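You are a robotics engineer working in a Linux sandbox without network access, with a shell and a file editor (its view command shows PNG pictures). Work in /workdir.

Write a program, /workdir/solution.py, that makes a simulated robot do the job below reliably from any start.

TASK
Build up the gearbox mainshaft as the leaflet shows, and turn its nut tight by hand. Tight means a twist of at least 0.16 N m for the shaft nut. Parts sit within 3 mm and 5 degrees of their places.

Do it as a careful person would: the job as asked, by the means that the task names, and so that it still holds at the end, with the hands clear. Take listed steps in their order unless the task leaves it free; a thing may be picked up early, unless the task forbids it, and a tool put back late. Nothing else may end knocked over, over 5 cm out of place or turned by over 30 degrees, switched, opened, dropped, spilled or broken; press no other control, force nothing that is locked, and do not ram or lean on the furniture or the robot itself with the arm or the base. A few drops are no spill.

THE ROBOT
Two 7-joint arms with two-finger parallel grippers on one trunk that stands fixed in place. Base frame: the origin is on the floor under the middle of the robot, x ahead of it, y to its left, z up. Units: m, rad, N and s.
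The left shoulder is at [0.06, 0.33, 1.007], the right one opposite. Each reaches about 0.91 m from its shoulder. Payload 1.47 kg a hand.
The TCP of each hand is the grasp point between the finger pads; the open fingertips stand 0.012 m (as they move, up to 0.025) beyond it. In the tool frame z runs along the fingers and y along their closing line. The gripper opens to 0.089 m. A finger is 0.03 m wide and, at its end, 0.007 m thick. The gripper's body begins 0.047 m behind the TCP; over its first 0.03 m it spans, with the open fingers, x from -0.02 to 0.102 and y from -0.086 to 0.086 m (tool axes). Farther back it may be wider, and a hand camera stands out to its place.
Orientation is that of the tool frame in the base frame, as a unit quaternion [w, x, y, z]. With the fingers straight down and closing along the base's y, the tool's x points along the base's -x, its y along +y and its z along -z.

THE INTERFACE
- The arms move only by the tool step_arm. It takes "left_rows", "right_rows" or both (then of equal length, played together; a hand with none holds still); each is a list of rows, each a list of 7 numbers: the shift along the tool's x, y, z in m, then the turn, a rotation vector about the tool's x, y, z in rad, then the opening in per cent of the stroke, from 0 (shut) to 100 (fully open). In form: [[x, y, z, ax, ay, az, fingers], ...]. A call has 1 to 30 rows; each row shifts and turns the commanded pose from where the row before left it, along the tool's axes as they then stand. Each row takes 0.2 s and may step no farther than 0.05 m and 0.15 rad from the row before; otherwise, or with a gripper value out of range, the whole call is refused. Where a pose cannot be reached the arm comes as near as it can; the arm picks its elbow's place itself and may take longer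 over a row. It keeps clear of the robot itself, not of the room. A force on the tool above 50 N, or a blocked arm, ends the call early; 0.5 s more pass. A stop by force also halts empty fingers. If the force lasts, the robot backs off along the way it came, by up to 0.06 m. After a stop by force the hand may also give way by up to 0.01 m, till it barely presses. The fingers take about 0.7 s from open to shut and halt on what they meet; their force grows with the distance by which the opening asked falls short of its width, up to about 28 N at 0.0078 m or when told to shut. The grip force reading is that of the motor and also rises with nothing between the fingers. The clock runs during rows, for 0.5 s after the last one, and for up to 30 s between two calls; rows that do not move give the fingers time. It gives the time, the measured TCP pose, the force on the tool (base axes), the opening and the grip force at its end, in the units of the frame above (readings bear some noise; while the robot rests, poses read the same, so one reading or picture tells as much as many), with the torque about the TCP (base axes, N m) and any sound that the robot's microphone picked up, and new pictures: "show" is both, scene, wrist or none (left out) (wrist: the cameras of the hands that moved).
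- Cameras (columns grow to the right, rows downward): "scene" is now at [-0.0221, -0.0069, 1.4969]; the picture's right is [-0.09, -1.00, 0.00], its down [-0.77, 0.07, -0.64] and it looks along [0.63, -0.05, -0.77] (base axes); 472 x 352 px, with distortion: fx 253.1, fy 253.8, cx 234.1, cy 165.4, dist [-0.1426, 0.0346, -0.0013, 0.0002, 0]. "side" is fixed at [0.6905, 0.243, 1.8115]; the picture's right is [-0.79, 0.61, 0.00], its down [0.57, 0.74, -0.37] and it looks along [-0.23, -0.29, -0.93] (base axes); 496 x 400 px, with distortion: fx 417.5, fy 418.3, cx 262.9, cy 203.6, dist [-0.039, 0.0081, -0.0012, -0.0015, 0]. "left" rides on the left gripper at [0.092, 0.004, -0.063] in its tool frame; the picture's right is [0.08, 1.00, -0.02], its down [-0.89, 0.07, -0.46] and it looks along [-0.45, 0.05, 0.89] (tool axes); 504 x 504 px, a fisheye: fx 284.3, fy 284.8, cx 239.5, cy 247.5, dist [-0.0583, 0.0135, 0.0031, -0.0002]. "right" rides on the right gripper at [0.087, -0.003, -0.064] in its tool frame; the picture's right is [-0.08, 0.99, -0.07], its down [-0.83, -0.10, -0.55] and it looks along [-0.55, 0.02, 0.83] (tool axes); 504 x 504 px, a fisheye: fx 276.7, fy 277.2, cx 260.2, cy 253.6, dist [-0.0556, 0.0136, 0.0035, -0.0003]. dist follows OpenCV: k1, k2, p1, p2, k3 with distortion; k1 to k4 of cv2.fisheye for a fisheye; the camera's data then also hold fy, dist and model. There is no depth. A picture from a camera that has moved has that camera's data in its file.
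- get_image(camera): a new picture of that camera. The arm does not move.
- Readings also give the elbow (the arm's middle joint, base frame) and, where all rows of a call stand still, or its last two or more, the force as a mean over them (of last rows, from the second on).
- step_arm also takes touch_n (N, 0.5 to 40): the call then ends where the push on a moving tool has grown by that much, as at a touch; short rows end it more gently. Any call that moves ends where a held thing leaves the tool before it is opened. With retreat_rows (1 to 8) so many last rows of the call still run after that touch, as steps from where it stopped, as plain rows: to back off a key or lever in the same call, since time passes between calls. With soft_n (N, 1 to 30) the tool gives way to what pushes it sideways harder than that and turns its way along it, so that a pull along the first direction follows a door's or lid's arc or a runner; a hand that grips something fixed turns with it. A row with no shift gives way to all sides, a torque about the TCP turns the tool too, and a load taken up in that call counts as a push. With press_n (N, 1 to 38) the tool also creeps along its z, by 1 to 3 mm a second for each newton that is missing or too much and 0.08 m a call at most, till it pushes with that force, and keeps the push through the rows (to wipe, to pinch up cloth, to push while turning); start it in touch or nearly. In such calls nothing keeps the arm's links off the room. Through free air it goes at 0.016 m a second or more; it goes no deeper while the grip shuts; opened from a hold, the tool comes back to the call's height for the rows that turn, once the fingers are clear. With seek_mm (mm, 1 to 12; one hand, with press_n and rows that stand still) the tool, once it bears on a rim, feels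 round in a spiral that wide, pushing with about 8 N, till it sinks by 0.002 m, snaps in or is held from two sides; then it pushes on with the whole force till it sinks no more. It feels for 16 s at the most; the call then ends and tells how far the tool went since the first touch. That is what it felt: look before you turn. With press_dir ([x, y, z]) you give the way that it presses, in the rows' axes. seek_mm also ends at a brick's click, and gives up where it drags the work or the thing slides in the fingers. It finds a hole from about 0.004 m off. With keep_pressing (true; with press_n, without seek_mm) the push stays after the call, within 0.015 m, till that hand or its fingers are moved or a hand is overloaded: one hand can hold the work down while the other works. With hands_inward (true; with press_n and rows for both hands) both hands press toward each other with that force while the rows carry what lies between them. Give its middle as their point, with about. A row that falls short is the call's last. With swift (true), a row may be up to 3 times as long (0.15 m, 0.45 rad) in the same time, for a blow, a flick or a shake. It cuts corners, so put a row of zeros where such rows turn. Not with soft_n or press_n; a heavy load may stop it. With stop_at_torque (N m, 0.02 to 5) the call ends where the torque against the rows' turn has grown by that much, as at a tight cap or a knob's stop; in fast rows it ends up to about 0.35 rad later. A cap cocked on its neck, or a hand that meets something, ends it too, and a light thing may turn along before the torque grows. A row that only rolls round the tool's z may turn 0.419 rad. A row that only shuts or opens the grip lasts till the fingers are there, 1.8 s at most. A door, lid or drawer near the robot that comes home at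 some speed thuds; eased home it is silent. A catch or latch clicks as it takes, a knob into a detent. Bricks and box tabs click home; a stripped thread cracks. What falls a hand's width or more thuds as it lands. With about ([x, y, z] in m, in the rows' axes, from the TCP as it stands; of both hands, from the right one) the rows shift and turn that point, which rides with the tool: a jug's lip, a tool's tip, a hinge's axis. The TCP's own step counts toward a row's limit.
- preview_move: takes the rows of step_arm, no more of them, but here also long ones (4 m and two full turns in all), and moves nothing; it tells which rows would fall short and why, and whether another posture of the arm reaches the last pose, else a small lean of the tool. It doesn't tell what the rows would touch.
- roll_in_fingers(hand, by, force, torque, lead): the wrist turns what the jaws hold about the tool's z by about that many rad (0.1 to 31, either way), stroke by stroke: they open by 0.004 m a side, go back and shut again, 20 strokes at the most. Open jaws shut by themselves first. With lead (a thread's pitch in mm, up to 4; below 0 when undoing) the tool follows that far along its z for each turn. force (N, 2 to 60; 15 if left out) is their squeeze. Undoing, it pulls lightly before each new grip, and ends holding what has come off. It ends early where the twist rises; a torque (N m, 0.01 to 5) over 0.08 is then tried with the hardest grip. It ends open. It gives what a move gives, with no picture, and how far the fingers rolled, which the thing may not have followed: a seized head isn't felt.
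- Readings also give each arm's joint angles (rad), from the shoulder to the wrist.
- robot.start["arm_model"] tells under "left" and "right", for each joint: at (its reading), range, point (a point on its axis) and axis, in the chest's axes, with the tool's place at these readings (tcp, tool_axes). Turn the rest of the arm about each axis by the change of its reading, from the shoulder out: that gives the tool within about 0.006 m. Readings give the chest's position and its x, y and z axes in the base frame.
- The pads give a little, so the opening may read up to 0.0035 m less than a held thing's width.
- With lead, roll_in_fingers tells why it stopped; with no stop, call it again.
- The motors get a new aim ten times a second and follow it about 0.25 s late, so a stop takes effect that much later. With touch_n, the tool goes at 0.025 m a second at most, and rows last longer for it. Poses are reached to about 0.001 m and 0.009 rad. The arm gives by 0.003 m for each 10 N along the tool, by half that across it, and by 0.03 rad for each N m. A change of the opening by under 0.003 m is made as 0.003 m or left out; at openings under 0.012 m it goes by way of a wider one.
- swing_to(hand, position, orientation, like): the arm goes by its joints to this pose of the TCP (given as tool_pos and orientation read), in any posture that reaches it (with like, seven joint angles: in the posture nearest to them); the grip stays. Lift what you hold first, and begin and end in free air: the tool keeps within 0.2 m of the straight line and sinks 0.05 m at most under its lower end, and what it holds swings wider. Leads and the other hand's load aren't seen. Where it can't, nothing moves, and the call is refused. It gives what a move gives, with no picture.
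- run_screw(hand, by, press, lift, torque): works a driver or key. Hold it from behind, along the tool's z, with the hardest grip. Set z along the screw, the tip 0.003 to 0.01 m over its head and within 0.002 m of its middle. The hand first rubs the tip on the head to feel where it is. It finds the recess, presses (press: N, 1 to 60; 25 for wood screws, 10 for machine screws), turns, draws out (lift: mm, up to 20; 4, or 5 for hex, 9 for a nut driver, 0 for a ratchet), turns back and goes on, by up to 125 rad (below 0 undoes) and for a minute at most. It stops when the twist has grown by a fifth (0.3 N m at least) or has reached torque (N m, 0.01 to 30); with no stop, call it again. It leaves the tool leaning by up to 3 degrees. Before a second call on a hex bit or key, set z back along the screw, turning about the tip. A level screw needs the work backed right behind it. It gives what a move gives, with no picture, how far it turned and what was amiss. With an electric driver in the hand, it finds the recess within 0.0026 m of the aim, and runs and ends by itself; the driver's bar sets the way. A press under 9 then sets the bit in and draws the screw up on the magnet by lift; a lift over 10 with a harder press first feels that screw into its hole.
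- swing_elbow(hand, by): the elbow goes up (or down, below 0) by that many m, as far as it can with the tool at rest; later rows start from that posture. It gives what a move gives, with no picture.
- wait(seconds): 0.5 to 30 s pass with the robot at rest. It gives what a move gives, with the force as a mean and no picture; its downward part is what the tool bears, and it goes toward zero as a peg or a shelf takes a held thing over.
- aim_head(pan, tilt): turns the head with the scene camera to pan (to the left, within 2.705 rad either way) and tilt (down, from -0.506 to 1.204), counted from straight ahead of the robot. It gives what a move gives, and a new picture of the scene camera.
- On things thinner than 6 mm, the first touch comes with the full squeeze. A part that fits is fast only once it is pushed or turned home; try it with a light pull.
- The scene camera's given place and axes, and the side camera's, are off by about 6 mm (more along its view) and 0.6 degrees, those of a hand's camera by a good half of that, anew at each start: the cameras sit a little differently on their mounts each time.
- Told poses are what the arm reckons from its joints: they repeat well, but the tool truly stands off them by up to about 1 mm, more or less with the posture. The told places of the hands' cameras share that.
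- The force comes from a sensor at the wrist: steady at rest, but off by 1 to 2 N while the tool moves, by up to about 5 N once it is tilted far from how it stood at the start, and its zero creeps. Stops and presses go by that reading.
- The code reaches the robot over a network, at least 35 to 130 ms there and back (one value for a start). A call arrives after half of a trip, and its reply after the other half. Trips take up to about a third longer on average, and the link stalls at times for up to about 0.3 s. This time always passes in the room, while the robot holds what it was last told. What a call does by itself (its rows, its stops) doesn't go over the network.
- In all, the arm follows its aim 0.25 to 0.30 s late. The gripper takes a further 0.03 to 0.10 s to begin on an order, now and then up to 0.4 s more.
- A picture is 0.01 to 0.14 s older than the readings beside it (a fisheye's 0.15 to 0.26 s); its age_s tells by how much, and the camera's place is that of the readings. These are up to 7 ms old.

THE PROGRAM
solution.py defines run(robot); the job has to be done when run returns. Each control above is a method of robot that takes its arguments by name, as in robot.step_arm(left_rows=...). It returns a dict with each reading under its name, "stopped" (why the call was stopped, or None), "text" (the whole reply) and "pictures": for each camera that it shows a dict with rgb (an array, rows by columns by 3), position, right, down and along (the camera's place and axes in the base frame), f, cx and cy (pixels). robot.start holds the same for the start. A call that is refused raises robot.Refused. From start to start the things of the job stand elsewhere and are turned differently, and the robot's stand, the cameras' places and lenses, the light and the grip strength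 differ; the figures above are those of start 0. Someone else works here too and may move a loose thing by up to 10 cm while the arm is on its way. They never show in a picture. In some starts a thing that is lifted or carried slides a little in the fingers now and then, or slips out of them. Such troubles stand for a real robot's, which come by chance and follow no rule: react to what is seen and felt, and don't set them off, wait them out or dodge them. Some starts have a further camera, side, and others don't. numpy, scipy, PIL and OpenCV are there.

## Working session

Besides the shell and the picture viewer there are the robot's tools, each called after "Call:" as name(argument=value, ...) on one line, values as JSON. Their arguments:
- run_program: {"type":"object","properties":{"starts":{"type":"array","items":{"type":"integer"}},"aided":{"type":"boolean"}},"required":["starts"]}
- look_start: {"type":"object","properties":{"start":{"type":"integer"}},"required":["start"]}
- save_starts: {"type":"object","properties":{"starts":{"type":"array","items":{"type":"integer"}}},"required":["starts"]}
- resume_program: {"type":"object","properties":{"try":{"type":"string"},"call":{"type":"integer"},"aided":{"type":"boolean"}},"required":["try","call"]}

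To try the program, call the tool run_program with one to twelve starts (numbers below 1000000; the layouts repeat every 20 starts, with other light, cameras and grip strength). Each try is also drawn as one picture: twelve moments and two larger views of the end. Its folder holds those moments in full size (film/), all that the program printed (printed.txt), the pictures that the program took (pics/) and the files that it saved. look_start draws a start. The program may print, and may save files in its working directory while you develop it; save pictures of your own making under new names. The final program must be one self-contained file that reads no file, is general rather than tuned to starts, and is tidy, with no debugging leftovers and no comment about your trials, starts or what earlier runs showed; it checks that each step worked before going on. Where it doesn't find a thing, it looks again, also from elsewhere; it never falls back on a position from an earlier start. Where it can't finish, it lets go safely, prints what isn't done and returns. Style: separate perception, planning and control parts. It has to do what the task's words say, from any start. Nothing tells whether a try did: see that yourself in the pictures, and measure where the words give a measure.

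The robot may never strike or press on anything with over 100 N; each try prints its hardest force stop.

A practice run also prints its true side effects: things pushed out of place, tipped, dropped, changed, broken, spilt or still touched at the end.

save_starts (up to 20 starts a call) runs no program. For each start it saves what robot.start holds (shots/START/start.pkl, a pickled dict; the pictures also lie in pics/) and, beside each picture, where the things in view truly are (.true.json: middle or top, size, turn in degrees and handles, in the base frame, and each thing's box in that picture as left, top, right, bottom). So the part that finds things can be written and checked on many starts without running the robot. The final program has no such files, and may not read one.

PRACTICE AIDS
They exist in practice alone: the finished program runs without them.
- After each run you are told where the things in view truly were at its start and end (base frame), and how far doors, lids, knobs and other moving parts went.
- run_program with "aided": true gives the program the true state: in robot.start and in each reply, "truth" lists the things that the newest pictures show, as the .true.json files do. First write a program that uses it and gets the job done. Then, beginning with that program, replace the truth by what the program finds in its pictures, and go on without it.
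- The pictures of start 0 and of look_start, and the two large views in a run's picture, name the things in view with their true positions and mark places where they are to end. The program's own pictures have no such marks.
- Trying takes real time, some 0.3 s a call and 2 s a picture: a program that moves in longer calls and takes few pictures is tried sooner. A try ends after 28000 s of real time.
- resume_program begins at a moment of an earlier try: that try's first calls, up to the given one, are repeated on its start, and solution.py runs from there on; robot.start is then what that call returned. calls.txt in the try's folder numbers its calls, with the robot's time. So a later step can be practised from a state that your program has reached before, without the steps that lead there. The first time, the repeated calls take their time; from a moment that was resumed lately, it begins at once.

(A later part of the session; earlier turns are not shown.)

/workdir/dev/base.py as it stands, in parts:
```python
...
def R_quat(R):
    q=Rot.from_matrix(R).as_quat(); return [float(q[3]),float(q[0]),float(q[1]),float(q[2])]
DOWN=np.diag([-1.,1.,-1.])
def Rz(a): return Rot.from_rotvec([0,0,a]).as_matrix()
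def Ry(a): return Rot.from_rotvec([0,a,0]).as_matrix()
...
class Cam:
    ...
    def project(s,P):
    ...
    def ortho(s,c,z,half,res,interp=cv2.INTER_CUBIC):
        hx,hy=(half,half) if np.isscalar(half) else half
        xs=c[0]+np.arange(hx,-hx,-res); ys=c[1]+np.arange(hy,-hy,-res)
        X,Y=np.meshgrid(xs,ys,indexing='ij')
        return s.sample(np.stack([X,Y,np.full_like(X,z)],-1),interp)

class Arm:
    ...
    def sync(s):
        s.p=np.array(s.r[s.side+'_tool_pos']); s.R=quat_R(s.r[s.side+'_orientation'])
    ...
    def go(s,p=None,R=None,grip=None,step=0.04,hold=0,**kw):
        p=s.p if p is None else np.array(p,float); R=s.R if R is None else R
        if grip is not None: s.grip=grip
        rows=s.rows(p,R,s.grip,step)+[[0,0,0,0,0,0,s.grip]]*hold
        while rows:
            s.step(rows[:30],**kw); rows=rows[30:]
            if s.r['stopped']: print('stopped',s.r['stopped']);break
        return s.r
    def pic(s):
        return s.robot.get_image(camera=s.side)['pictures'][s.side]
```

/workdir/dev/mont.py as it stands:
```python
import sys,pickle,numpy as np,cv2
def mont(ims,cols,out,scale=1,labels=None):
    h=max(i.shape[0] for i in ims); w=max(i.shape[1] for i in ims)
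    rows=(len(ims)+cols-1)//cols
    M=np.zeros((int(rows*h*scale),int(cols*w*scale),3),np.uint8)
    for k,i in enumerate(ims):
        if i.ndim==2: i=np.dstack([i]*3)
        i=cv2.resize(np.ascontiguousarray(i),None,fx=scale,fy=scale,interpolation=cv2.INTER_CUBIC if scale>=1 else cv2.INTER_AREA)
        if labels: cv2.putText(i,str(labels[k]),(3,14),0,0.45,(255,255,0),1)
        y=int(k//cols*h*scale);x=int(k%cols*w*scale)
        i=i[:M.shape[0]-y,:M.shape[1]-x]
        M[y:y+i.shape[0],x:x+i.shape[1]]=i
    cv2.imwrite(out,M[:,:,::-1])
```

View /workdir/dev/a.png

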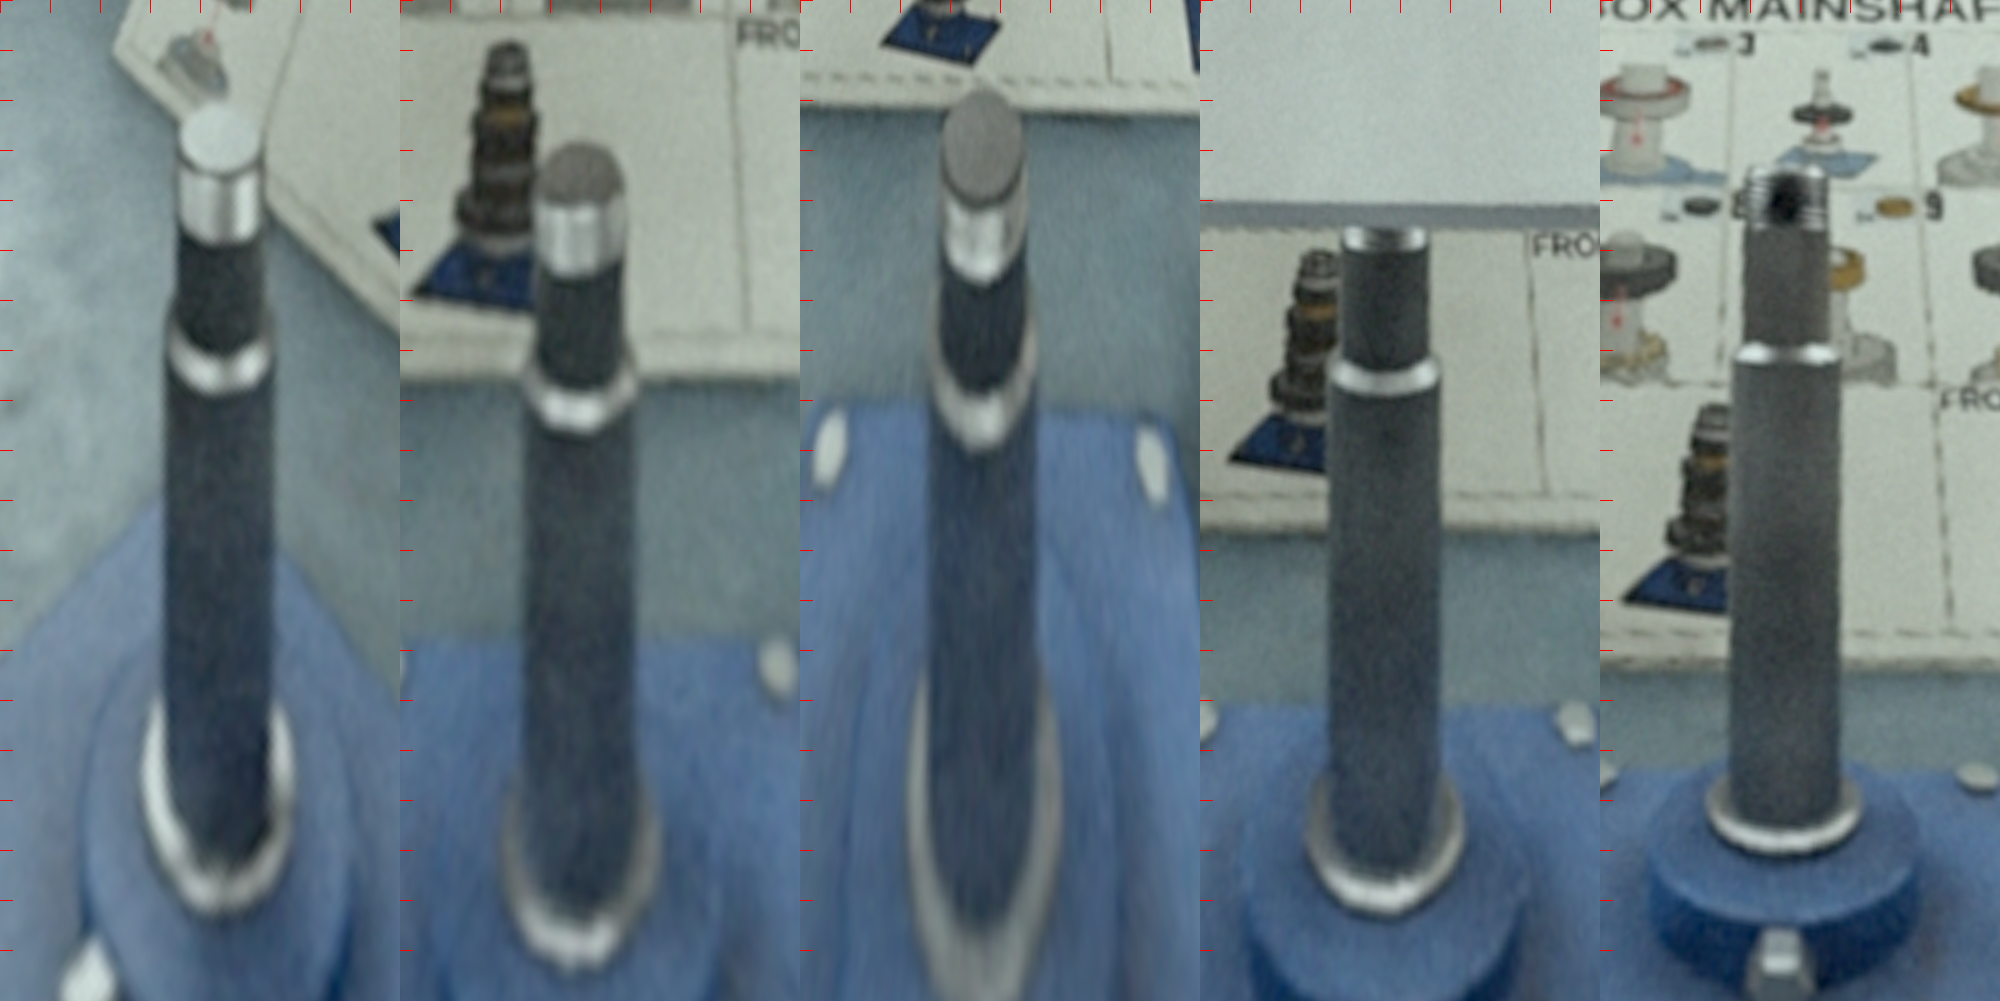

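View /workdir/dev/b.png

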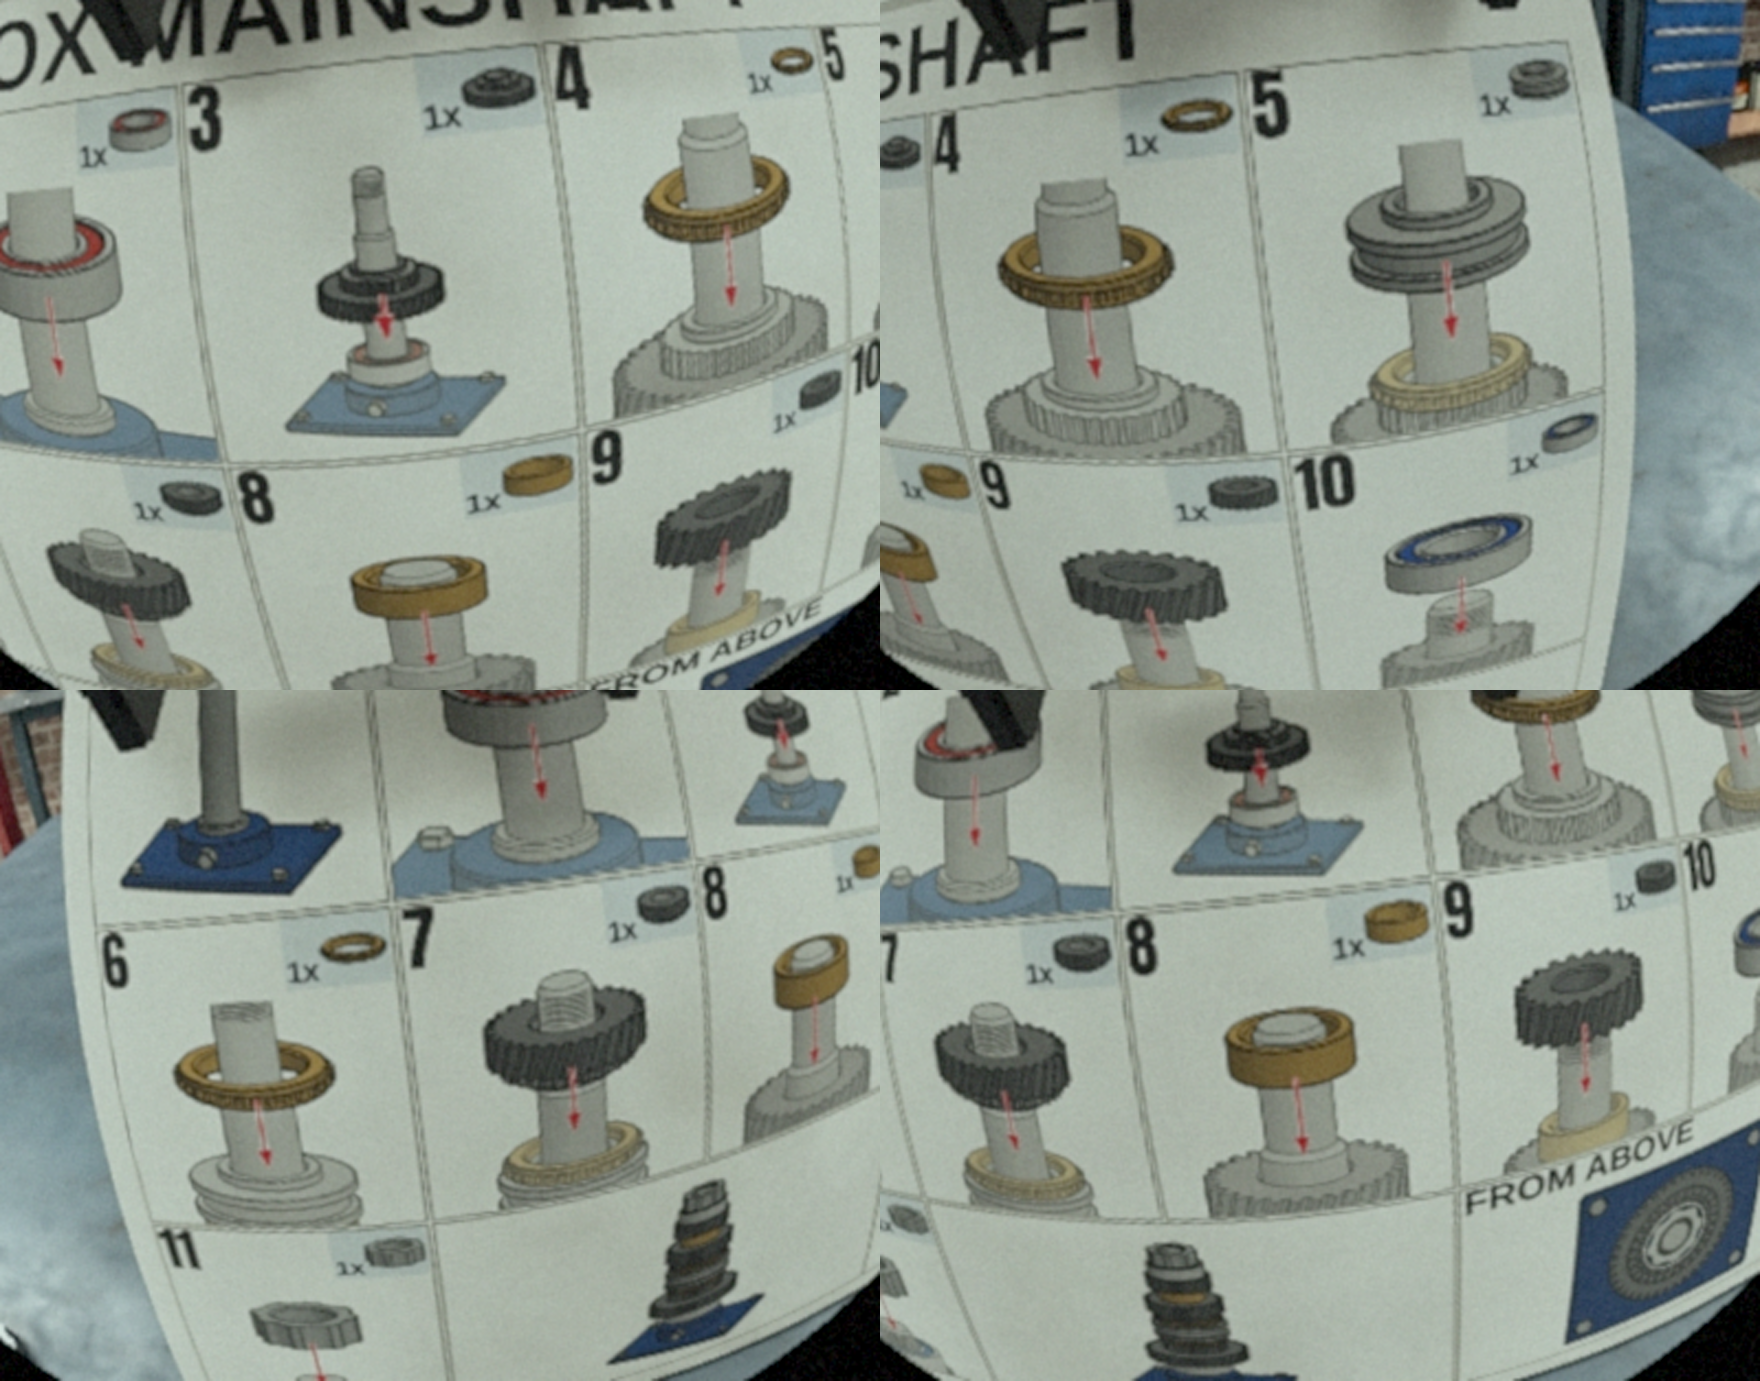

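Call:
save_starts(starts=[20,21,22,23,24,25,26,27,28,29,1030,1031,2032,3033,4034,50035,60036,70037,800038,900039])

```text
shots/20: start.pkl, pics/000_scene.true.json, pics/000_right.true.json, pics/000_left.true.json, pics/000_side.true.json
shots/21: start.pkl, pics/000_scene.true.json, pics/000_right.true.json, pics/000_left.true.json, pics/000_side.true.json
shots/22: start.pkl, pics/000_scene.true.json, pics/000_right.true.json, pics/000_left.true.json, pics/000_side.true.json
shots/23: start.pkl, pics/000_scene.true.json, pics/000_right.true.json, pics/000_left.true.json, pics/000_side.true.json
shots/24: start.pkl, pics/000_scene.true.json, pics/000_right.true.json, pics/000_left.true.json, pics/000_side.true.json
shots/25: start.pkl, pics/000_scene.true.json, pics/000_right.true.json, pics/000_left.true.json, pics/000_side.true.json
shots/26: start.pkl, pics/000_scene.true.json, pics/000_right.true.json, pics/000_left.true.json, pics/000_side.true.json
shots/27: start.pkl, pics/000_scene.true.json, pics/000_right.true.json, pics/000_left.true.json, pics/000_side.true.json
shots/28: start.pkl, pics/000_scene.true.json, pics/000_right.true.json, pics/000_left.true.json, pics/000_side.true.json
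shots/29: start.pkl, pics/000_scene.true.json, pics/000_right.true.json, pics/000_left.true.json, pics/000_side.true.json
shots/1030: start.pkl, pics/000_scene.true.json, pics/000_right.true.json, pics/000_left.true.json, pics/000_side.true.json
shots/1031: start.pkl, pics/000_scene.true.json, pics/000_right.true.json, pics/000_left.true.json, pics/000_side.true.json
shots/2032: start.pkl, pics/000_scene.true.json, pics/000_right.true.json, pics/000_left.true.json, pics/000_side.true.json
shots/3033: start.pkl, pics/000_scene.true.json, pics/000_right.true.json, pics/000_left.true.json, pics/000_side.true.json
shots/4034: start.pkl, pics/000_scene.true.json, pics/000_right.true.json, pics/000_left.true.json, pics/000_side.true.json
shots/50035: start.pkl, pics/000_scene.true.json, pics/000_right.true.json, pics/000_left.true.json, pics/000_side.true.json
shots/60036: start.pkl, pics/000_scene.true.json, pics/000_right.true.json, pics/000_left.true.json, pics/000_side.true.json
shots/70037: start.pkl, pics/000_scene.true.json, pics/000_right.true.json, pics/000_left.true.json, pics/000_side.true.json
shots/800038: start.pkl, pics/000_scene.true.json, pics/000_right.true.json, pics/000_left.true.json, pics/000_side.true.json
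shots/900039: start.pkl, pics/000_scene.true.json, pics/000_right.true.json, pics/000_left.true.json, pics/000_side.true.json
```

```bash
cd /workdir/dev; cat > data.py <<'E'
import pickle,json,glob,os,numpy as np
STARTS=sorted(int(s) for s in os.listdir('/workdir/shots'))
def load(s):
    d=pickle.load(open(f'/workdir/shots/{s}/start.pkl','rb'))
    th={}
    for f in glob.glob(f'/workdir/shots/{s}/pics/*.true.json'):
        for t in json.load(open(f))['things']: th[(t['name'],tuple(t['centre']))]=t
    return d,[th[k] for k in sorted(th)]
E
cat > t3.py <<'E'
from base import *
from mont import *
from data import *
ims=[]
for s in sorted(STARTS,key=lambda s:(s%20,s)):
    d,T=load(s)
    g=[t for t in T if t['name']=='large gear'][0]
    print(s,g['centre'],g['size'],g['yaw'],g['foot_top_z'],[t['tilt'] for t in T],d['left_tool_pos'],d['pictures']['left']['f'],d['pictures']['left']['rgb'].shape,d['pictures']['scene']['rgb'].shape)
    c=Cam(d['pictures']['scene'])
    im=c.ortho((0.55,0),0.745,(0.25,0.4),0.002).astype(float)
    b=np.log(im[...,2]+8)-np.log(im[...,0]+8); b=cv2.blur(b,(45,45))
    i,j=np.unravel_index(b.argmax(),b.shape); S=np.array([0.8-i*0.002,0.4-j*0.002,0.745])
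    uv=c.project(S+[0.2,0,0.13])
    ims.append(cv2.getRectSubPix(c.rgb,(150,120),tuple(map(float,uv))))
mont(ims,8,'a.png',1.65,sorted(STARTS,key=lambda s:(s%20,s)))
E
python3 t3.py
```

```text
0 [0.566, -0.267, 0.754] [0.075, 0.075, 0.025] 69.0 [0.741, 0.766] [0, 0, 0, 0, 0, 0, 0, 0, 0, 0] [0.3699, 0.13, 1.1445] 284.3 (504, 504, 3) (352, 472, 3)
20 [0.566, -0.267, 0.754] [0.075, 0.075, 0.025] 69.0 [0.741, 0.766] [0, 0, 0, 0, 0, 0, 0, 0, 0, 0] [0.3602, 0.1532, 1.1546] 276.2 (504, 504, 3) (352, 472, 3)
1 [0.394, 0.3, 0.746] [0.076, 0.076, 0.025] -90.0 [0.733, 0.758] [0, 0, 0, 0, 0, 0, 0, 0, 0, 0] [0.3522, 0.1713, 1.1491] 264.3 (504, 504, 3) (352, 472, 3)
21 [0.394, 0.3, 0.746] [0.076, 0.076, 0.025] -90.0 [0.733, 0.758] [0, 0, 0, 0, 0, 0, 0, 0, 0, 0] [0.4147, 0.2055, 1.0933] 278.2 (504, 504, 3) (352, 472, 3)
2 [0.504, 0.253, 0.755] [0.076, 0.076, 0.025] 167.0 [0.742, 0.768] [0, 0, 0, 0, 0, 0, 0, 0, 0, 0] [0.3159, 0.2322, 1.1694] 283.7 (504, 504, 3) (352, 472, 3)
22 [0.504, 0.253, 0.755] [0.076, 0.076, 0.025] 167.0 [0.742, 0.768] [0, 0, 0, 0, 0, 0, 0, 0, 0, 0] [0.3389, 0.1959, 1.1877] 268.2 (504, 504, 3) (352, 472, 3)
3 [0.662, 0.003, 0.756] [0.077, 0.077, 0.026] 103.0 [0.743, 0.769] [0, 0, 0, 0, 0, 0, 0, 0, 0, 0] [0.3383, 0.1973, 1.1957] 292.5 (504, 504, 3) (352, 472, 3)
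23 [0.662, 0.003, 0.756] [0.077, 0.077, 0.026] 103.0 [0.743, 0.769] [0, 0, 0, 0, 0, 0, 0, 0, 0, 0] [0.3449, 0.1848, 1.1489] 256.6 (504, 504, 3) (352, 472, 3)
4 [0.603, 0.014, 0.757] [0.077, 0.077, 0.025] -118.0 [0.745, 0.77] [0, 0, 0, 0, 0, 0, 0, 0, 0, 0] [0.4457, 0.4345, 1.1275] 289.3 (504, 504, 3) (352, 472, 3)
24 [0.603, 0.013, 0.757] [0.077, 0.077, 0.025] -118.0 [0.745, 0.77] [0, 0, 0, 0, 0, 0, 0, 0, 0, 0] [0.3612, 0.2894, 1.1143] 281.1 (504, 504, 3) (352, 472, 3)
5 [0.408, 0.085, 0.754] [0.074, 0.074, 0.025] -100.0 [0.742, 0.767] [0, 0, 0, 0, 0, 0, 0, 0, 0, 0, 0] [0.4084, 0.2173, 1.1002] 265.4 (504, 504, 3) (352, 472, 3)
25 [0.408, 0.085, 0.754] [0.074, 0.074, 0.025] -100.0 [0.742, 0.767] [0, 0, 0, 0, 0, 0, 0, 0, 0, 0] [0.3183, 0.228, 1.1808] 264.5 (504, 504, 3) (352, 472, 3)
6 [0.643, -0.075, 0.75] [0.077, 0.077, 0.026] -112.0 [0.738, 0.763] [0, 0, 0, 0, 0, 0, 0, 0, 0, 0] [0.3098, 0.2394, 1.1728] 279.5 (504, 504, 3) (352, 472, 3)
26 [0.643, -0.075, 0.75] [0.077, 0.077, 0.026] -112.0 [0.738, 0.763] [0, 0, 0, 0, 0, 0, 0, 0, 0, 0] [0.3945, 0.3708, 1.0837] 271.6 (504, 504, 3) (352, 472, 3)
7 [0.309, 0.308, 0.749] [0.073, 0.073, 0.024] 30.0 [0.737, 0.761] [0, 0, 0, 0, 0, 0, 0, 0, 0, 0, 0] [0.3611, 0.151, 1.0858] 282.3 (504, 504, 3) (352, 472, 3)
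27 [0.309, 0.308, 0.749] [0.073, 0.073, 0.024] 30.0 [0.737, 0.761] [0, 0, 0, 0, 0, 0, 0, 0, 0, 0, 0] [0.3623, 0.1484, 1.0906] 258.8 (504, 504, 3) (352, 472, 3)
8 [0.609, -0.044, 0.755] [0.074, 0.074, 0.025] -103.0 [0.742, 0.767] [0, 0, 0, 0, 0, 0, 0, 0, 0, 0] [0.3414, 0.1914, 1.1568] 283.3 (504, 504, 3) (352, 472, 3)
28 [0.609, -0.044, 0.755] [0.074, 0.074, 0.025] -103.0 [0.742, 0.767] [0, 0, 0, 0, 0, 0, 0, 0, 0, 0] [0.3634, 0.1452, 1.0979] 287.7 (504, 504, 3) (352, 472, 3)
9 [0.345, 0.222, 0.754] [0.074, 0.074, 0.025] 1.0 [0.741, 0.766] [0, 0, 0, 0, 0, 0, 0, 0, 0, 0] [0.3338, 0.2048, 1.1584] 259.5 (504, 504, 3) (352, 472, 3)
29 [0.345, 0.222, 0.754] [0.074, 0.074, 0.025] 1.0 [0.741, 0.766] [0, 0, 0, 0, 0, 0, 0, 0, 0, 0] [0.3417, 0.1912, 1.1646] 279.8 (504, 504, 3) (352, 472, 3)
10 [0.353, -0.213, 0.752] [0.078, 0.078, 0.026] 10.0 [0.739, 0.765] [0, 0, 0, 0, 0, 0, 0, 0, 0, 0] [0.3565, 0.1629, 1.1753] 257.2 (504, 504, 3) (352, 472, 3)
1030 [0.353, -0.213, 0.752] [0.078, 0.078, 0.026] 10.0 [0.739, 0.765] [0, 0, 0, 0, 0, 0, 0, 0, 0, 0, 0] [0.3698, 0.1274, 1.1832] 289.7 (504, 504, 3) (352, 472, 3)
11 [0.365, -0.286, 0.75] [0.076, 0.076, 0.025] -148.0 [0.737, 0.762] [0, 0, 0, 0, 0, 0, 0, 0, 0, 0, 0] [0.3524, 0.1708, 1.1808] 281.2 (504, 504, 3) (352, 472, 3)
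1031 [0.365, -0.286, 0.75] [0.076, 0.076, 0.025] -148.0 [0.737, 0.762] [0, 0, 0, 0, 0, 0, 0, 0, 0, 0] [0.3674, 0.1355, 1.1241] 280.6 (504, 504, 3) (352, 472, 3)
12 [0.368, -0.238, 0.76] [0.077, 0.077, 0.026] -63.0 [0.748, 0.773] [0, 0, 0, 0, 0, 0, 0, 0, 0, 0] [0.3555, 0.1635, 1.1161] 273.4 (504, 504, 3) (352, 472, 3)
2032 [0.368, -0.238, 0.76] [0.077, 0.077, 0.026] -63.0 [0.748, 0.773] [0, 0, 0, 0, 0, 0, 0, 0, 0, 0] [0.3683, 0.1334, 1.1021] 258.6 (504, 504, 3) (352, 472, 3)
13 [0.427, 0.106, 0.761] [0.078, 0.078, 0.026] 15.0 [0.748, 0.774] [0, 0, 0, 0, 0, 0, 0, 0, 0, 0, 0] [0.3635, 0.1446, 1.1499] 280.7 (504, 504, 3) (352, 472, 3)
3033 [0.427, 0.106, 0.761] [0.078, 0.078, 0.026] 15.0 [0.748, 0.774] [0, 0, 0, 0, 0, 0, 0, 0, 0, 0, 0] [0.3468, 0.1818, 1.1277] 273.8 (504, 504, 3) (352, 472, 3)
14 [0.382, -0.244, 0.757] [0.074, 0.074, 0.025] -18.0 [0.745, 0.77] [0, 0, 0, 0, 0, 0, 0, 0, 0, 0] [0.3821, 0.0859, 1.1761] 267.8 (504, 504, 3) (352, 472, 3)
4034 [0.382, -0.244, 0.757] [0.074, 0.074, 0.025] -18.0 [0.745, 0.77] [0, 0, 0, 0, 0, 0, 0, 0, 0, 0] [0.3869, 0.0613, 1.1905] 268.9 (504, 504, 3) (352, 472, 3)
15 [0.47, 0.204, 0.752] [0.078, 0.078, 0.026] 54.0 [0.739, 0.765] [0, 0, 0, 0, 0, 0, 0, 0, 0, 0] [0.3743, 0.1152, 1.0967] 259.3 (504, 504, 3) (352, 472, 3)
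50035 [0.47, 0.204, 0.752] [0.078, 0.078, 0.026] 54.0 [0.739, 0.765] [0, 0, 0, 0, 0, 0, 0, 0, 0, 0] [0.3829, 0.0798, 1.1205] 278.6 (504, 504, 3) (352, 472, 3)
16 [0.595, -0.039, 0.748] [0.075, 0.075, 0.025] -81.0 [0.735, 0.76] [0, 0, 0, 0, 0, 0, 0, 0, 0, 0] [0.3206, -0.0044, 1.1807] 271.8 (504, 504, 3) (352, 472, 3)
60036 [0.595, -0.039, 0.748] [0.075, 0.075, 0.025] -81.0 [0.735, 0.76] [0, 0, 0, 0, 0, 0, 0, 0, 0, 0] [0.3182, -0.0411, 1.1613] 272.8 (504, 504, 3) (352, 472, 3)
17 [0.595, -0.273, 0.752] [0.075, 0.075, 0.025] -118.0 [0.739, 0.764] [0, 0, 0, 0, 0, 0, 0, 0, 0, 0] [0.3844, 0.0783, 1.0789] 287.1 (504, 504, 3) (352, 472, 3)
70037 [0.595, -0.273, 0.752] [0.075, 0.075, 0.025] -118.0 [0.739, 0.764] [0, 0, 0, 0, 0, 0, 0, 0, 0, 0] [0.398, 0.5453, 1.1397] 258.8 (504, 504, 3) (352, 472, 3)
18 [0.541, -0.095, 0.76] [0.077, 0.077, 0.026] 136.0 [0.747, 0.772] [0, 0, 0, 0, 0, 0, 0, 0, 0, 0] [0.3726, 0.2748, 1.1349] 282.4 (504, 504, 3) (352, 472, 3)
800038 [0.541, -0.095, 0.76] [0.077, 0.077, 0.026] 136.0 [0.747, 0.772] [0, 0, 0, 0, 0, 0, 0, 0, 0, 0, 0] [0.3616, 0.2872, 1.1528] 286.2 (504, 504, 3) (352, 472, 3)
19 [0.612, -0.141, 0.752] [0.078, 0.078, 0.026] 75.0 [0.74, 0.765] [0, 0, 0, 0, 0, 0, 0, 0, 0, 0] [0.3541, 0.1676, 1.1239] 276.6 (504, 504, 3) (352, 472, 3)
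900039 [0.612, -0.141, 0.752] [0.078, 0.078, 0.026] 75.0 [0.74, 0.765] [0, 0, 0, 0, 0, 0, 0, 0, 0, 0] [0.3238, 0.2203, 1.187] 273.8 (504, 504, 3) (352, 472, 3)
```

View /workdir/dev/a.png

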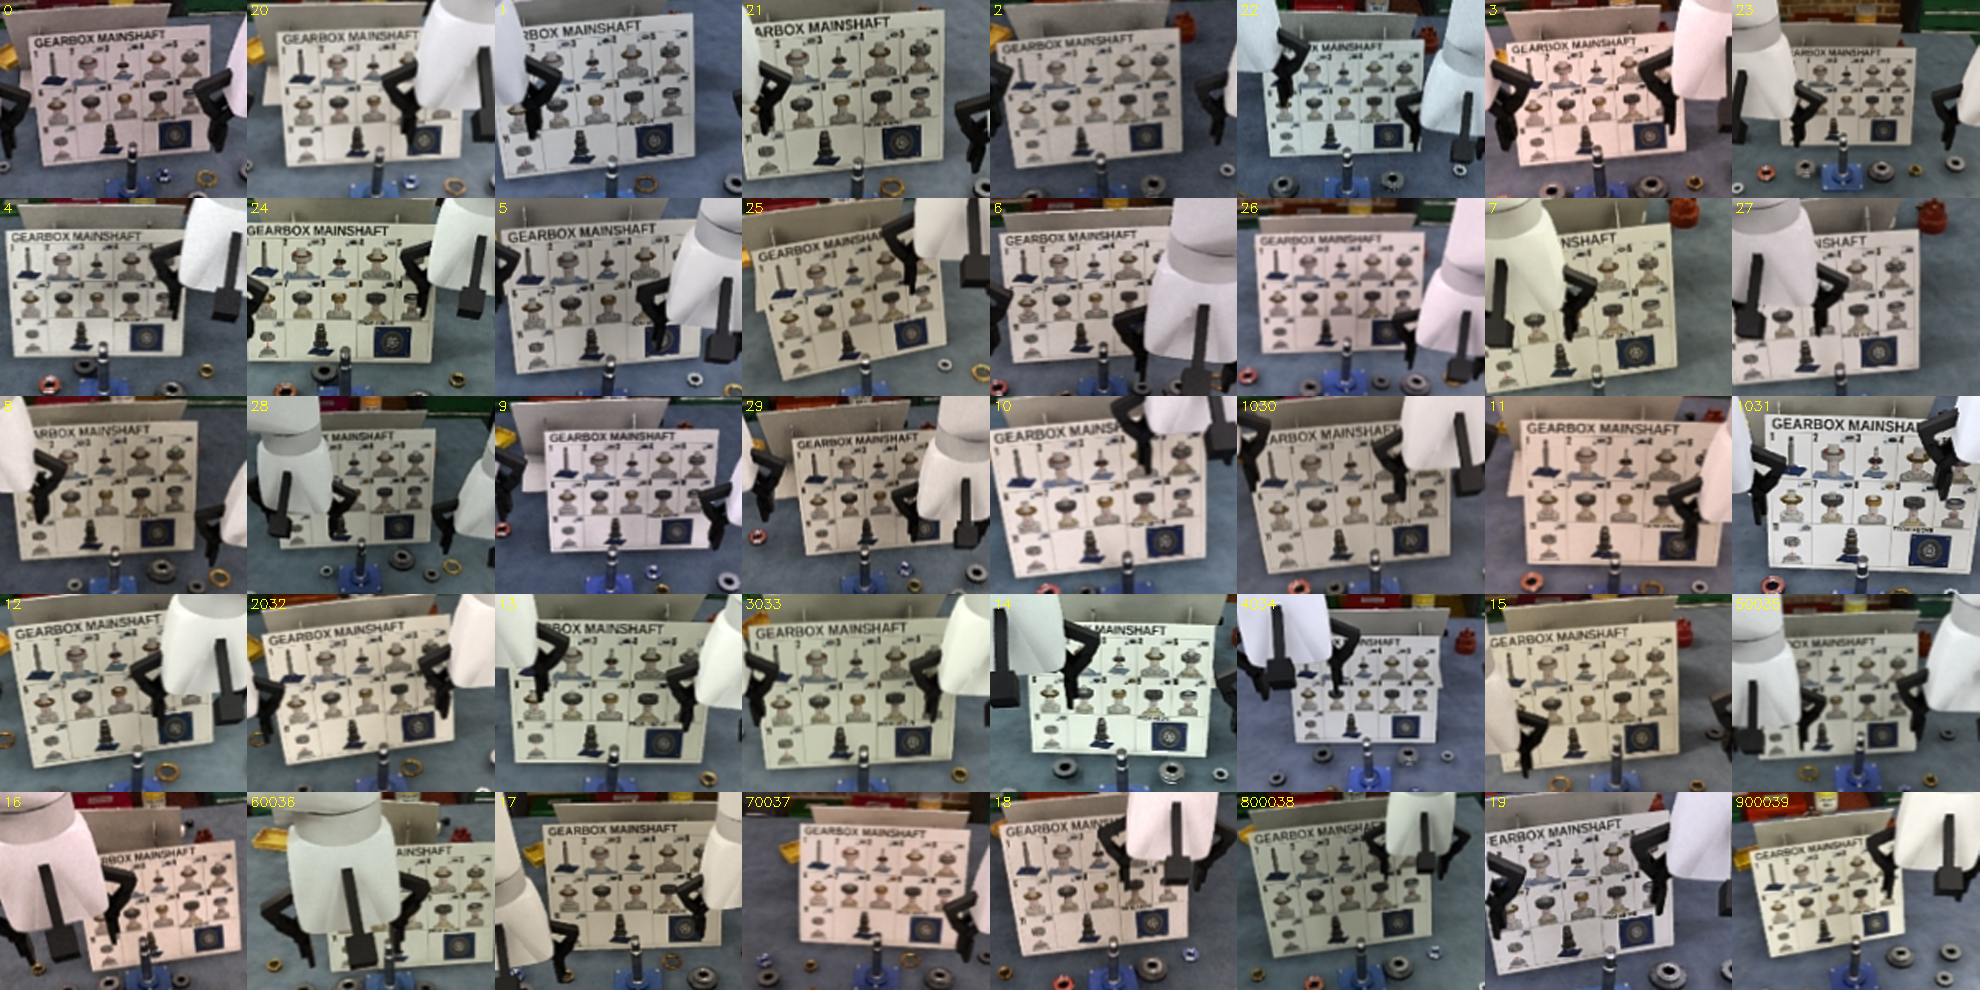

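```bash
cd /workdir; cat > dev/e2.py <<'E'

def run(robot):
    log=[]
    a=Arm(robot,'right'); l=Arm(robot,'left')
    # side views of the right gripper from the left camera
    a.go([0.40,-0.10,1.0],DOWN)
    Rl=Rz(-np.pi/2)@Ry(-0.9)@DOWN
    l.go([0.40,0.16,1.12],DOWN)
    try:
        l.r=robot.swing_to(hand='left',position=[0.40,0.10,1.08],orientation=R_quat(Rl)); l.sync(); print(l.r['text'])
    except Exception as e: print(e)
    for g in (100,60,0):
        a.go(grip=g,hold=3); log.append(('side',l.pic(),a.p.copy(),a.R.copy(),a.r['right_grip_width']))
    a.go([0.40,-0.10,0.92],DOWN,60);log.append(('side',l.pic(),a.p.copy(),a.R.copy(),a.r['right_grip_width']))
    a.go([0.40,-0.10,1.02],Rz(-np.pi/2)@DOWN,100)
    a.go([0.40,-0.10,1.02],Rz(-np.pi)@DOWN,100)
    a.go([0.40,-0.02,1.02],Rz(-1.5*np.pi)@DOWN,100)
    for g in (100,60,0):
        a.go(grip=g,hold=3); log.append(('front',l.pic(),a.p.copy(),a.R.copy(),a.r['right_grip_width']))
    a.go([0.40,-0.30,1.0],Rz(-0.75*np.pi)@DOWN,100)
    pickle.dump(log,open('log.pkl','wb'))
    Y=Rz(-0.5)
    a.go([0.55,-0.50,0.85],Y@DOWN)
    r=robot.preview_move(right_rows=[[-0.2,0,0,0,0,0,50],[-0.2,0,0,0,0,0,50],[0,0,0,0,0,-1.5,50]]); print(r)
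    r=robot.preview_move(right_rows=[[-0.02,0,0,0,0,0,50]]); print(r['text'])
    for tilt,gs in((0,(100,85,60,40,0)),(20,(100,60)),(25,(100,85,60)),(30,(100,85,60)),(35,(85,60)),(40,(60,))):
        for g in gs:
            a.go([0.55,-0.50,0.79],Y@Ry(-np.radians(tilt))@DOWN,g,hold=3)
            r=a.go([0.55,-0.50,0.735],step=0.002,touch_n=3)
            print(tilt,g,a.p,r['right_grip_width'],r['right_contact_force'],r['right_wrist_torque'],r['clock'])
    print(r['text'])
    a.go([0.55,-0.50,0.85])
E
cat dev/base.py dev/e2.py > solution.py
```

```text
(no output)
```

Call:
run_program(starts=[0], aided=true)

```text
start 0: the program ran to its end; ended at 120 s after 57 calls; force stops 0; side effects: none; picture: runs/004_start0/film.png
truly, at the start (base frame, m): large bearing middle [0.573, 0.292, 0.748], turned 165.0 degrees; large gear middle [0.566, -0.267, 0.754], turned 69.0 degrees; synchro hub middle [0.524, -0.015, 0.753], turned 173.0 degrees; medium gear middle [0.642, -0.419, 0.752], turned 76.0 degrees; bronze spacer middle [0.57, 0.058, 0.747], turned 49.0 degrees; small gear middle [0.453, 0.114, 0.748], turned 10.0 degrees; small bearing middle [0.66, -0.205, 0.747], turned 107.0 degrees; synchro ring middle [0.486, -0.131, 0.745], turned 129.0 degrees; synchro ring middle [0.643, -0.309, 0.745], turned -148.0 degrees; shaft nut middle [0.726, 0.189, 0.748], turned -156.0 degrees
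truly, at the end (base frame, m): large bearing middle [0.573, 0.292, 0.748], turned 165.0 degrees; large gear middle [0.566, -0.267, 0.754], turned 69.0 degrees; synchro hub middle [0.524, -0.015, 0.753], turned 173.0 degrees; medium gear middle [0.642, -0.419, 0.752], turned 76.0 degrees; bronze spacer middle [0.57, 0.058, 0.747], turned 49.0 degrees; small gear middle [0.453, 0.114, 0.748], turned 10.0 degrees; small bearing middle [0.66, -0.205, 0.747], turned 107.0 degrees; synchro ring middle [0.486, -0.131, 0.745], turned 129.0 degrees; synchro ring middle [0.643, -0.309, 0.745], turned -148.0 degrees; shaft nut middle [0.726, 0.189, 0.748], turned -156.0 degrees
18 (right hand): the force on the tool changed by as much as was asked; the commanded pose now lies on the row's line, as far along as the tool got
30 100 [ 0.5496 -0.4992  0.7593] 0.0889 [0.0, 0.2, 0.3] [-0.05, 0.01, 0.0] 95.0
stopped stopped in row 15 (right hand): the force on the tool changed by as much as was asked; the commanded pose now lies on the row's line, as far along as the tool got
30 85 [ 0.5503 -0.5004  0.7634] 0.076 [0.1, 0.1, 0.5] [-0.04, 0.02, 0.02] 100.1
stopped stopped in row 13 (right hand): the force on the tool changed by as much as was asked; the commanded pose now lies on the row's line, as far along as the tool got
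30 60 [ 0.5498 -0.4995  0.7681] 0.053 [-0.1, 0.2, 0.5] [-0.06, 0.01, 0.01] 104.7
stopped stopped in row 16 (right hand): the force on the tool changed by as much as was asked; the commanded pose now lies on the row's line, as far along as the tool got
35 85 [ 0.5504 -0.5004  0.7639] 0.076 [0.0, 0.3, 0.7] [-0.05, 0.04, -0.01] 109.9
stopped stopped in row 13 (right hand): the force on the tool changed by as much as was asked; the commanded pose now lies on the row's line, as far along as the tool got
35 60 [ 0.55   -0.4995  0.768 ] 0.053 [0.0, 0.0, 0.5] [-0.04, 0.02, 0.0] 114.5
stopped stopped in row 13 (right hand): the force on the tool changed by as much as was asked; the commanded pose now lies on the row's line, as far along as the tool got
40 60 [ 0.5502 -0.5004  0.7679] 0.053 [0.0, -0.2, 0.4] [0.0, 0.02, 0.04] 119.2
clock: 119.2
left_tool_pos: [0.3999, 0.0999, 1.0798]
left_orientation: [0.309, 0.636, 0.636, -0.308]
left_contact_force: [0.5, 0.3, 0.2]
left_wrist_torque: [-0.01, 0.04, -0.07]
left_grip_width: 0.0889
left_gripper_force: 0.1
left_joint angles: [0.003, -0.447, 0.133, 2.374, 1.018, 1.274, 1.342]
left_elbow: [-0.02, 0.323, 1.2941]
right_tool_pos: [0.5502, -0.5004, 0.7679]
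right_orientation: [0.329, 0.23, 0.912, -0.084]
right_contact_force: [0.0, -0.2, 0.4]
right_wrist_torque: [0.0, 0.02, 0.04]
right_grip_width: 0.053
right_gripper_force: 0.1
right_joint angles: [1.595, -0.88, -1.986, 2.344, -2.244, 0.702, -1.375]
right_elbow: [0.114, -0.5679, 1.177]
right joints allow a turn about the tool's z of: [5.061, -2.618]
chest position: [0.0, -0.0001, 1.007]
chest axes: [[1.0, 0.0, 0.0], [0.0, 1.0, 0.0], [0.0, 0.0, 1.0]]
head pan, tilt: [-0.086, 0.883]
stopped in row 13 (right hand): the force on the tool changed by as much as was asked; the commanded pose now lies on the row's line, as far along as the tool got
```

```bash
cd /workdir/dev; grep -v '^stopped' ../runs/004_start0/printed.txt | sed -n 18,45p | cut -c1-1500; python3 -c "
from mont import *
L=pickle.load(open('../runs/004_start0/log.pkl','rb'))
mont([l[1]['rgb'][::-1,::-1] for l in L],4,'a.png',0.9)
"
```

```text
chest position: [0.0, -0.0001, 1.007]
chest axes: [[1.0, 0.0, 0.0], [0.0, 1.0, 0.0], [0.0, 0.0, 1.0]]
head pan, tilt: [-0.086, 0.883]
{'stopped': None, 'text': 'right hand would fall short: row 2, 3 (row 2: the arm is stretched; short by 0.199 m and 0.0 rad; no clear posture reaches the last pose from here)', 'right hand would fall short': 'row 2, 3 (row 2: the arm is stretched; short by 0.199 m and 0.0 rad; no clear posture reaches the last pose from here)', 'truth': [{'name': 'large bearing', 'centre': [0.573, 0.292, 0.748], 'size': [0.05, 0.05, 0.014], 'yaw': 165.0, 'tilt': 0, 'foot_top_z': [0.741, 0.756]}, {'name': 'large gear', 'centre': [0.566, -0.267, 0.754], 'size': [0.075, 0.075, 0.025], 'yaw': 69.0, 'tilt': 0, 'foot_top_z': [0.741, 0.766]}, {'name': 'synchro hub', 'centre': [0.524, -0.015, 0.753], 'size': [0.056, 0.056, 0.024], 'yaw': 173.0, 'tilt': 0, 'foot_top_z':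 [0.741, 0.765]}, {'name': 'medium gear', 'centre': [0.642, -0.419, 0.752], 'size': [0.055, 0.055, 0.021], 'yaw': 76.0, 'tilt': 0, 'foot_top_z': [0.741, 0.762]}, {'name': 'bronze spacer', 'centre': [0.57, 0.058, 0.747], 'size': [0.034, 0.034, 0.012], 'yaw': 49.0, 'tilt': 0, 'foot_top_z': [0.741, 0.753]}, {'name': 'small gear', 'centre': [0.453, 0.114, 0.748], 'size': [0.044, 0.044, 0.013], 'yaw': 10.0, 'tilt': 0, 'foot_top_z': [0.741, 0.755]}, {'name': 'small bearing', 'centre': [0.66, -0.205, 0.747], 'size': [0.04, 0.04, 0.012], 'yaw': 107.0, 'tilt': 0, 'foot_top_z': [0.741, 0.753]}, {'name': 'synchro ring', 'centre': [0.486, -0.131, 0.745], 'size': [0.05, 0.05, 0.008], 'yaw': 129.0, 'tilt': 0, 'foot_top_z': [0.741, 0.749]}, {'name': '
every row is in reach
0 100 [ 0.5499 -0.5008  0.7536] 0.0889 [-0.2, -0.4, 0.7] [0.04, -0.01, 0.01] 42.7
0 85 [ 0.5497 -0.4998  0.758 ] 0.076 [0.1, -0.1, 0.7] [-0.01, -0.01, 0.0] 48.2
0 60 [ 0.5498 -0.5     0.7632] 0.0534 [0.0, 0.3, 0.4] [-0.04, -0.02, 0.0] 53.3
0 40 [ 0.55   -0.5001  0.7659] 0.0355 [0.0, 0.1, 0.0] [-0.02, 0.0, 0.0] 58.1
0 0 [ 0.5505 -0.5003  0.7656] 0.0 [-0.2, 0.1, 0.4] [0.0, -0.02, 0.01] 63.1
20 100 [ 0.5506 -0.5002  0.7582] 0.0889 [0.0, 0.3, 0.3] [-0.05, 0.02, 0.0] 69.3
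20 60 [ 0.5499 -0.4994  0.7672] 0.0526 [0.0, 0.1, 0.3] [-0.02, 0.02, 0.01] 74.0
25 100 [ 0.5501 -0.5003  0.7584] 0.0889 [0.0, 0.0, 0.4] [-0.02, 0.01, 0.01] 79.7
25 85 [ 0.5502 -0.5001  0.7629] 0.076 [0.0, 0.2, 0.4] [-0.05, 0.02, 0.01] 84.9
25 60 [ 0.5502 -0.5009  0.7677] 0.0526 [0.3, -0.1, 0.3] [-0.01, -0.01, 0.01] 89.5
30 100 [ 0.5496 -0.4992  0.7593] 0.0889 [0.0, 0.2, 0.3] [-0.05, 0.01, 0.0] 95.0
30 85 [ 0.5503 -0.5004  0.7634] 0.076 [0.1, 0.1, 0.5] [-0.04, 0.02, 0.02] 100.1
30 60 [ 0.5498 -0.4995  0.7681] 0.053 [-0.1, 0.2, 0.5] [-0.06, 0.01, 0.01] 104.7
35 85 [ 0.5504 -0.5004  0.7639] 0.076 [0.0, 0.3, 0.7] [-0.05, 0.04, -0.01] 109.9
35 60 [ 0.55   -0.4995  0.768 ] 0.053 [0.0, 0.0, 0.5] [-0.04, 0.02, 0.0] 114.5
40 60 [ 0.5502 -0.5004  0.7679] 0.053 [0.0, -0.2, 0.4] [0.0, 0.02, 0.04] 119.2
clock: 119.2
left_tool_pos: [0.3999, 0.0999, 1.0798]
left_orientation: [0.309, 0.636, 0.636, -0.308]
left_contact_force: [0.5, 0.3, 0.2]
left_wrist_torque: [-0.01, 0.04, -0.07]
left_grip_width: 0.0889
left_gripper_force: 0.1
```

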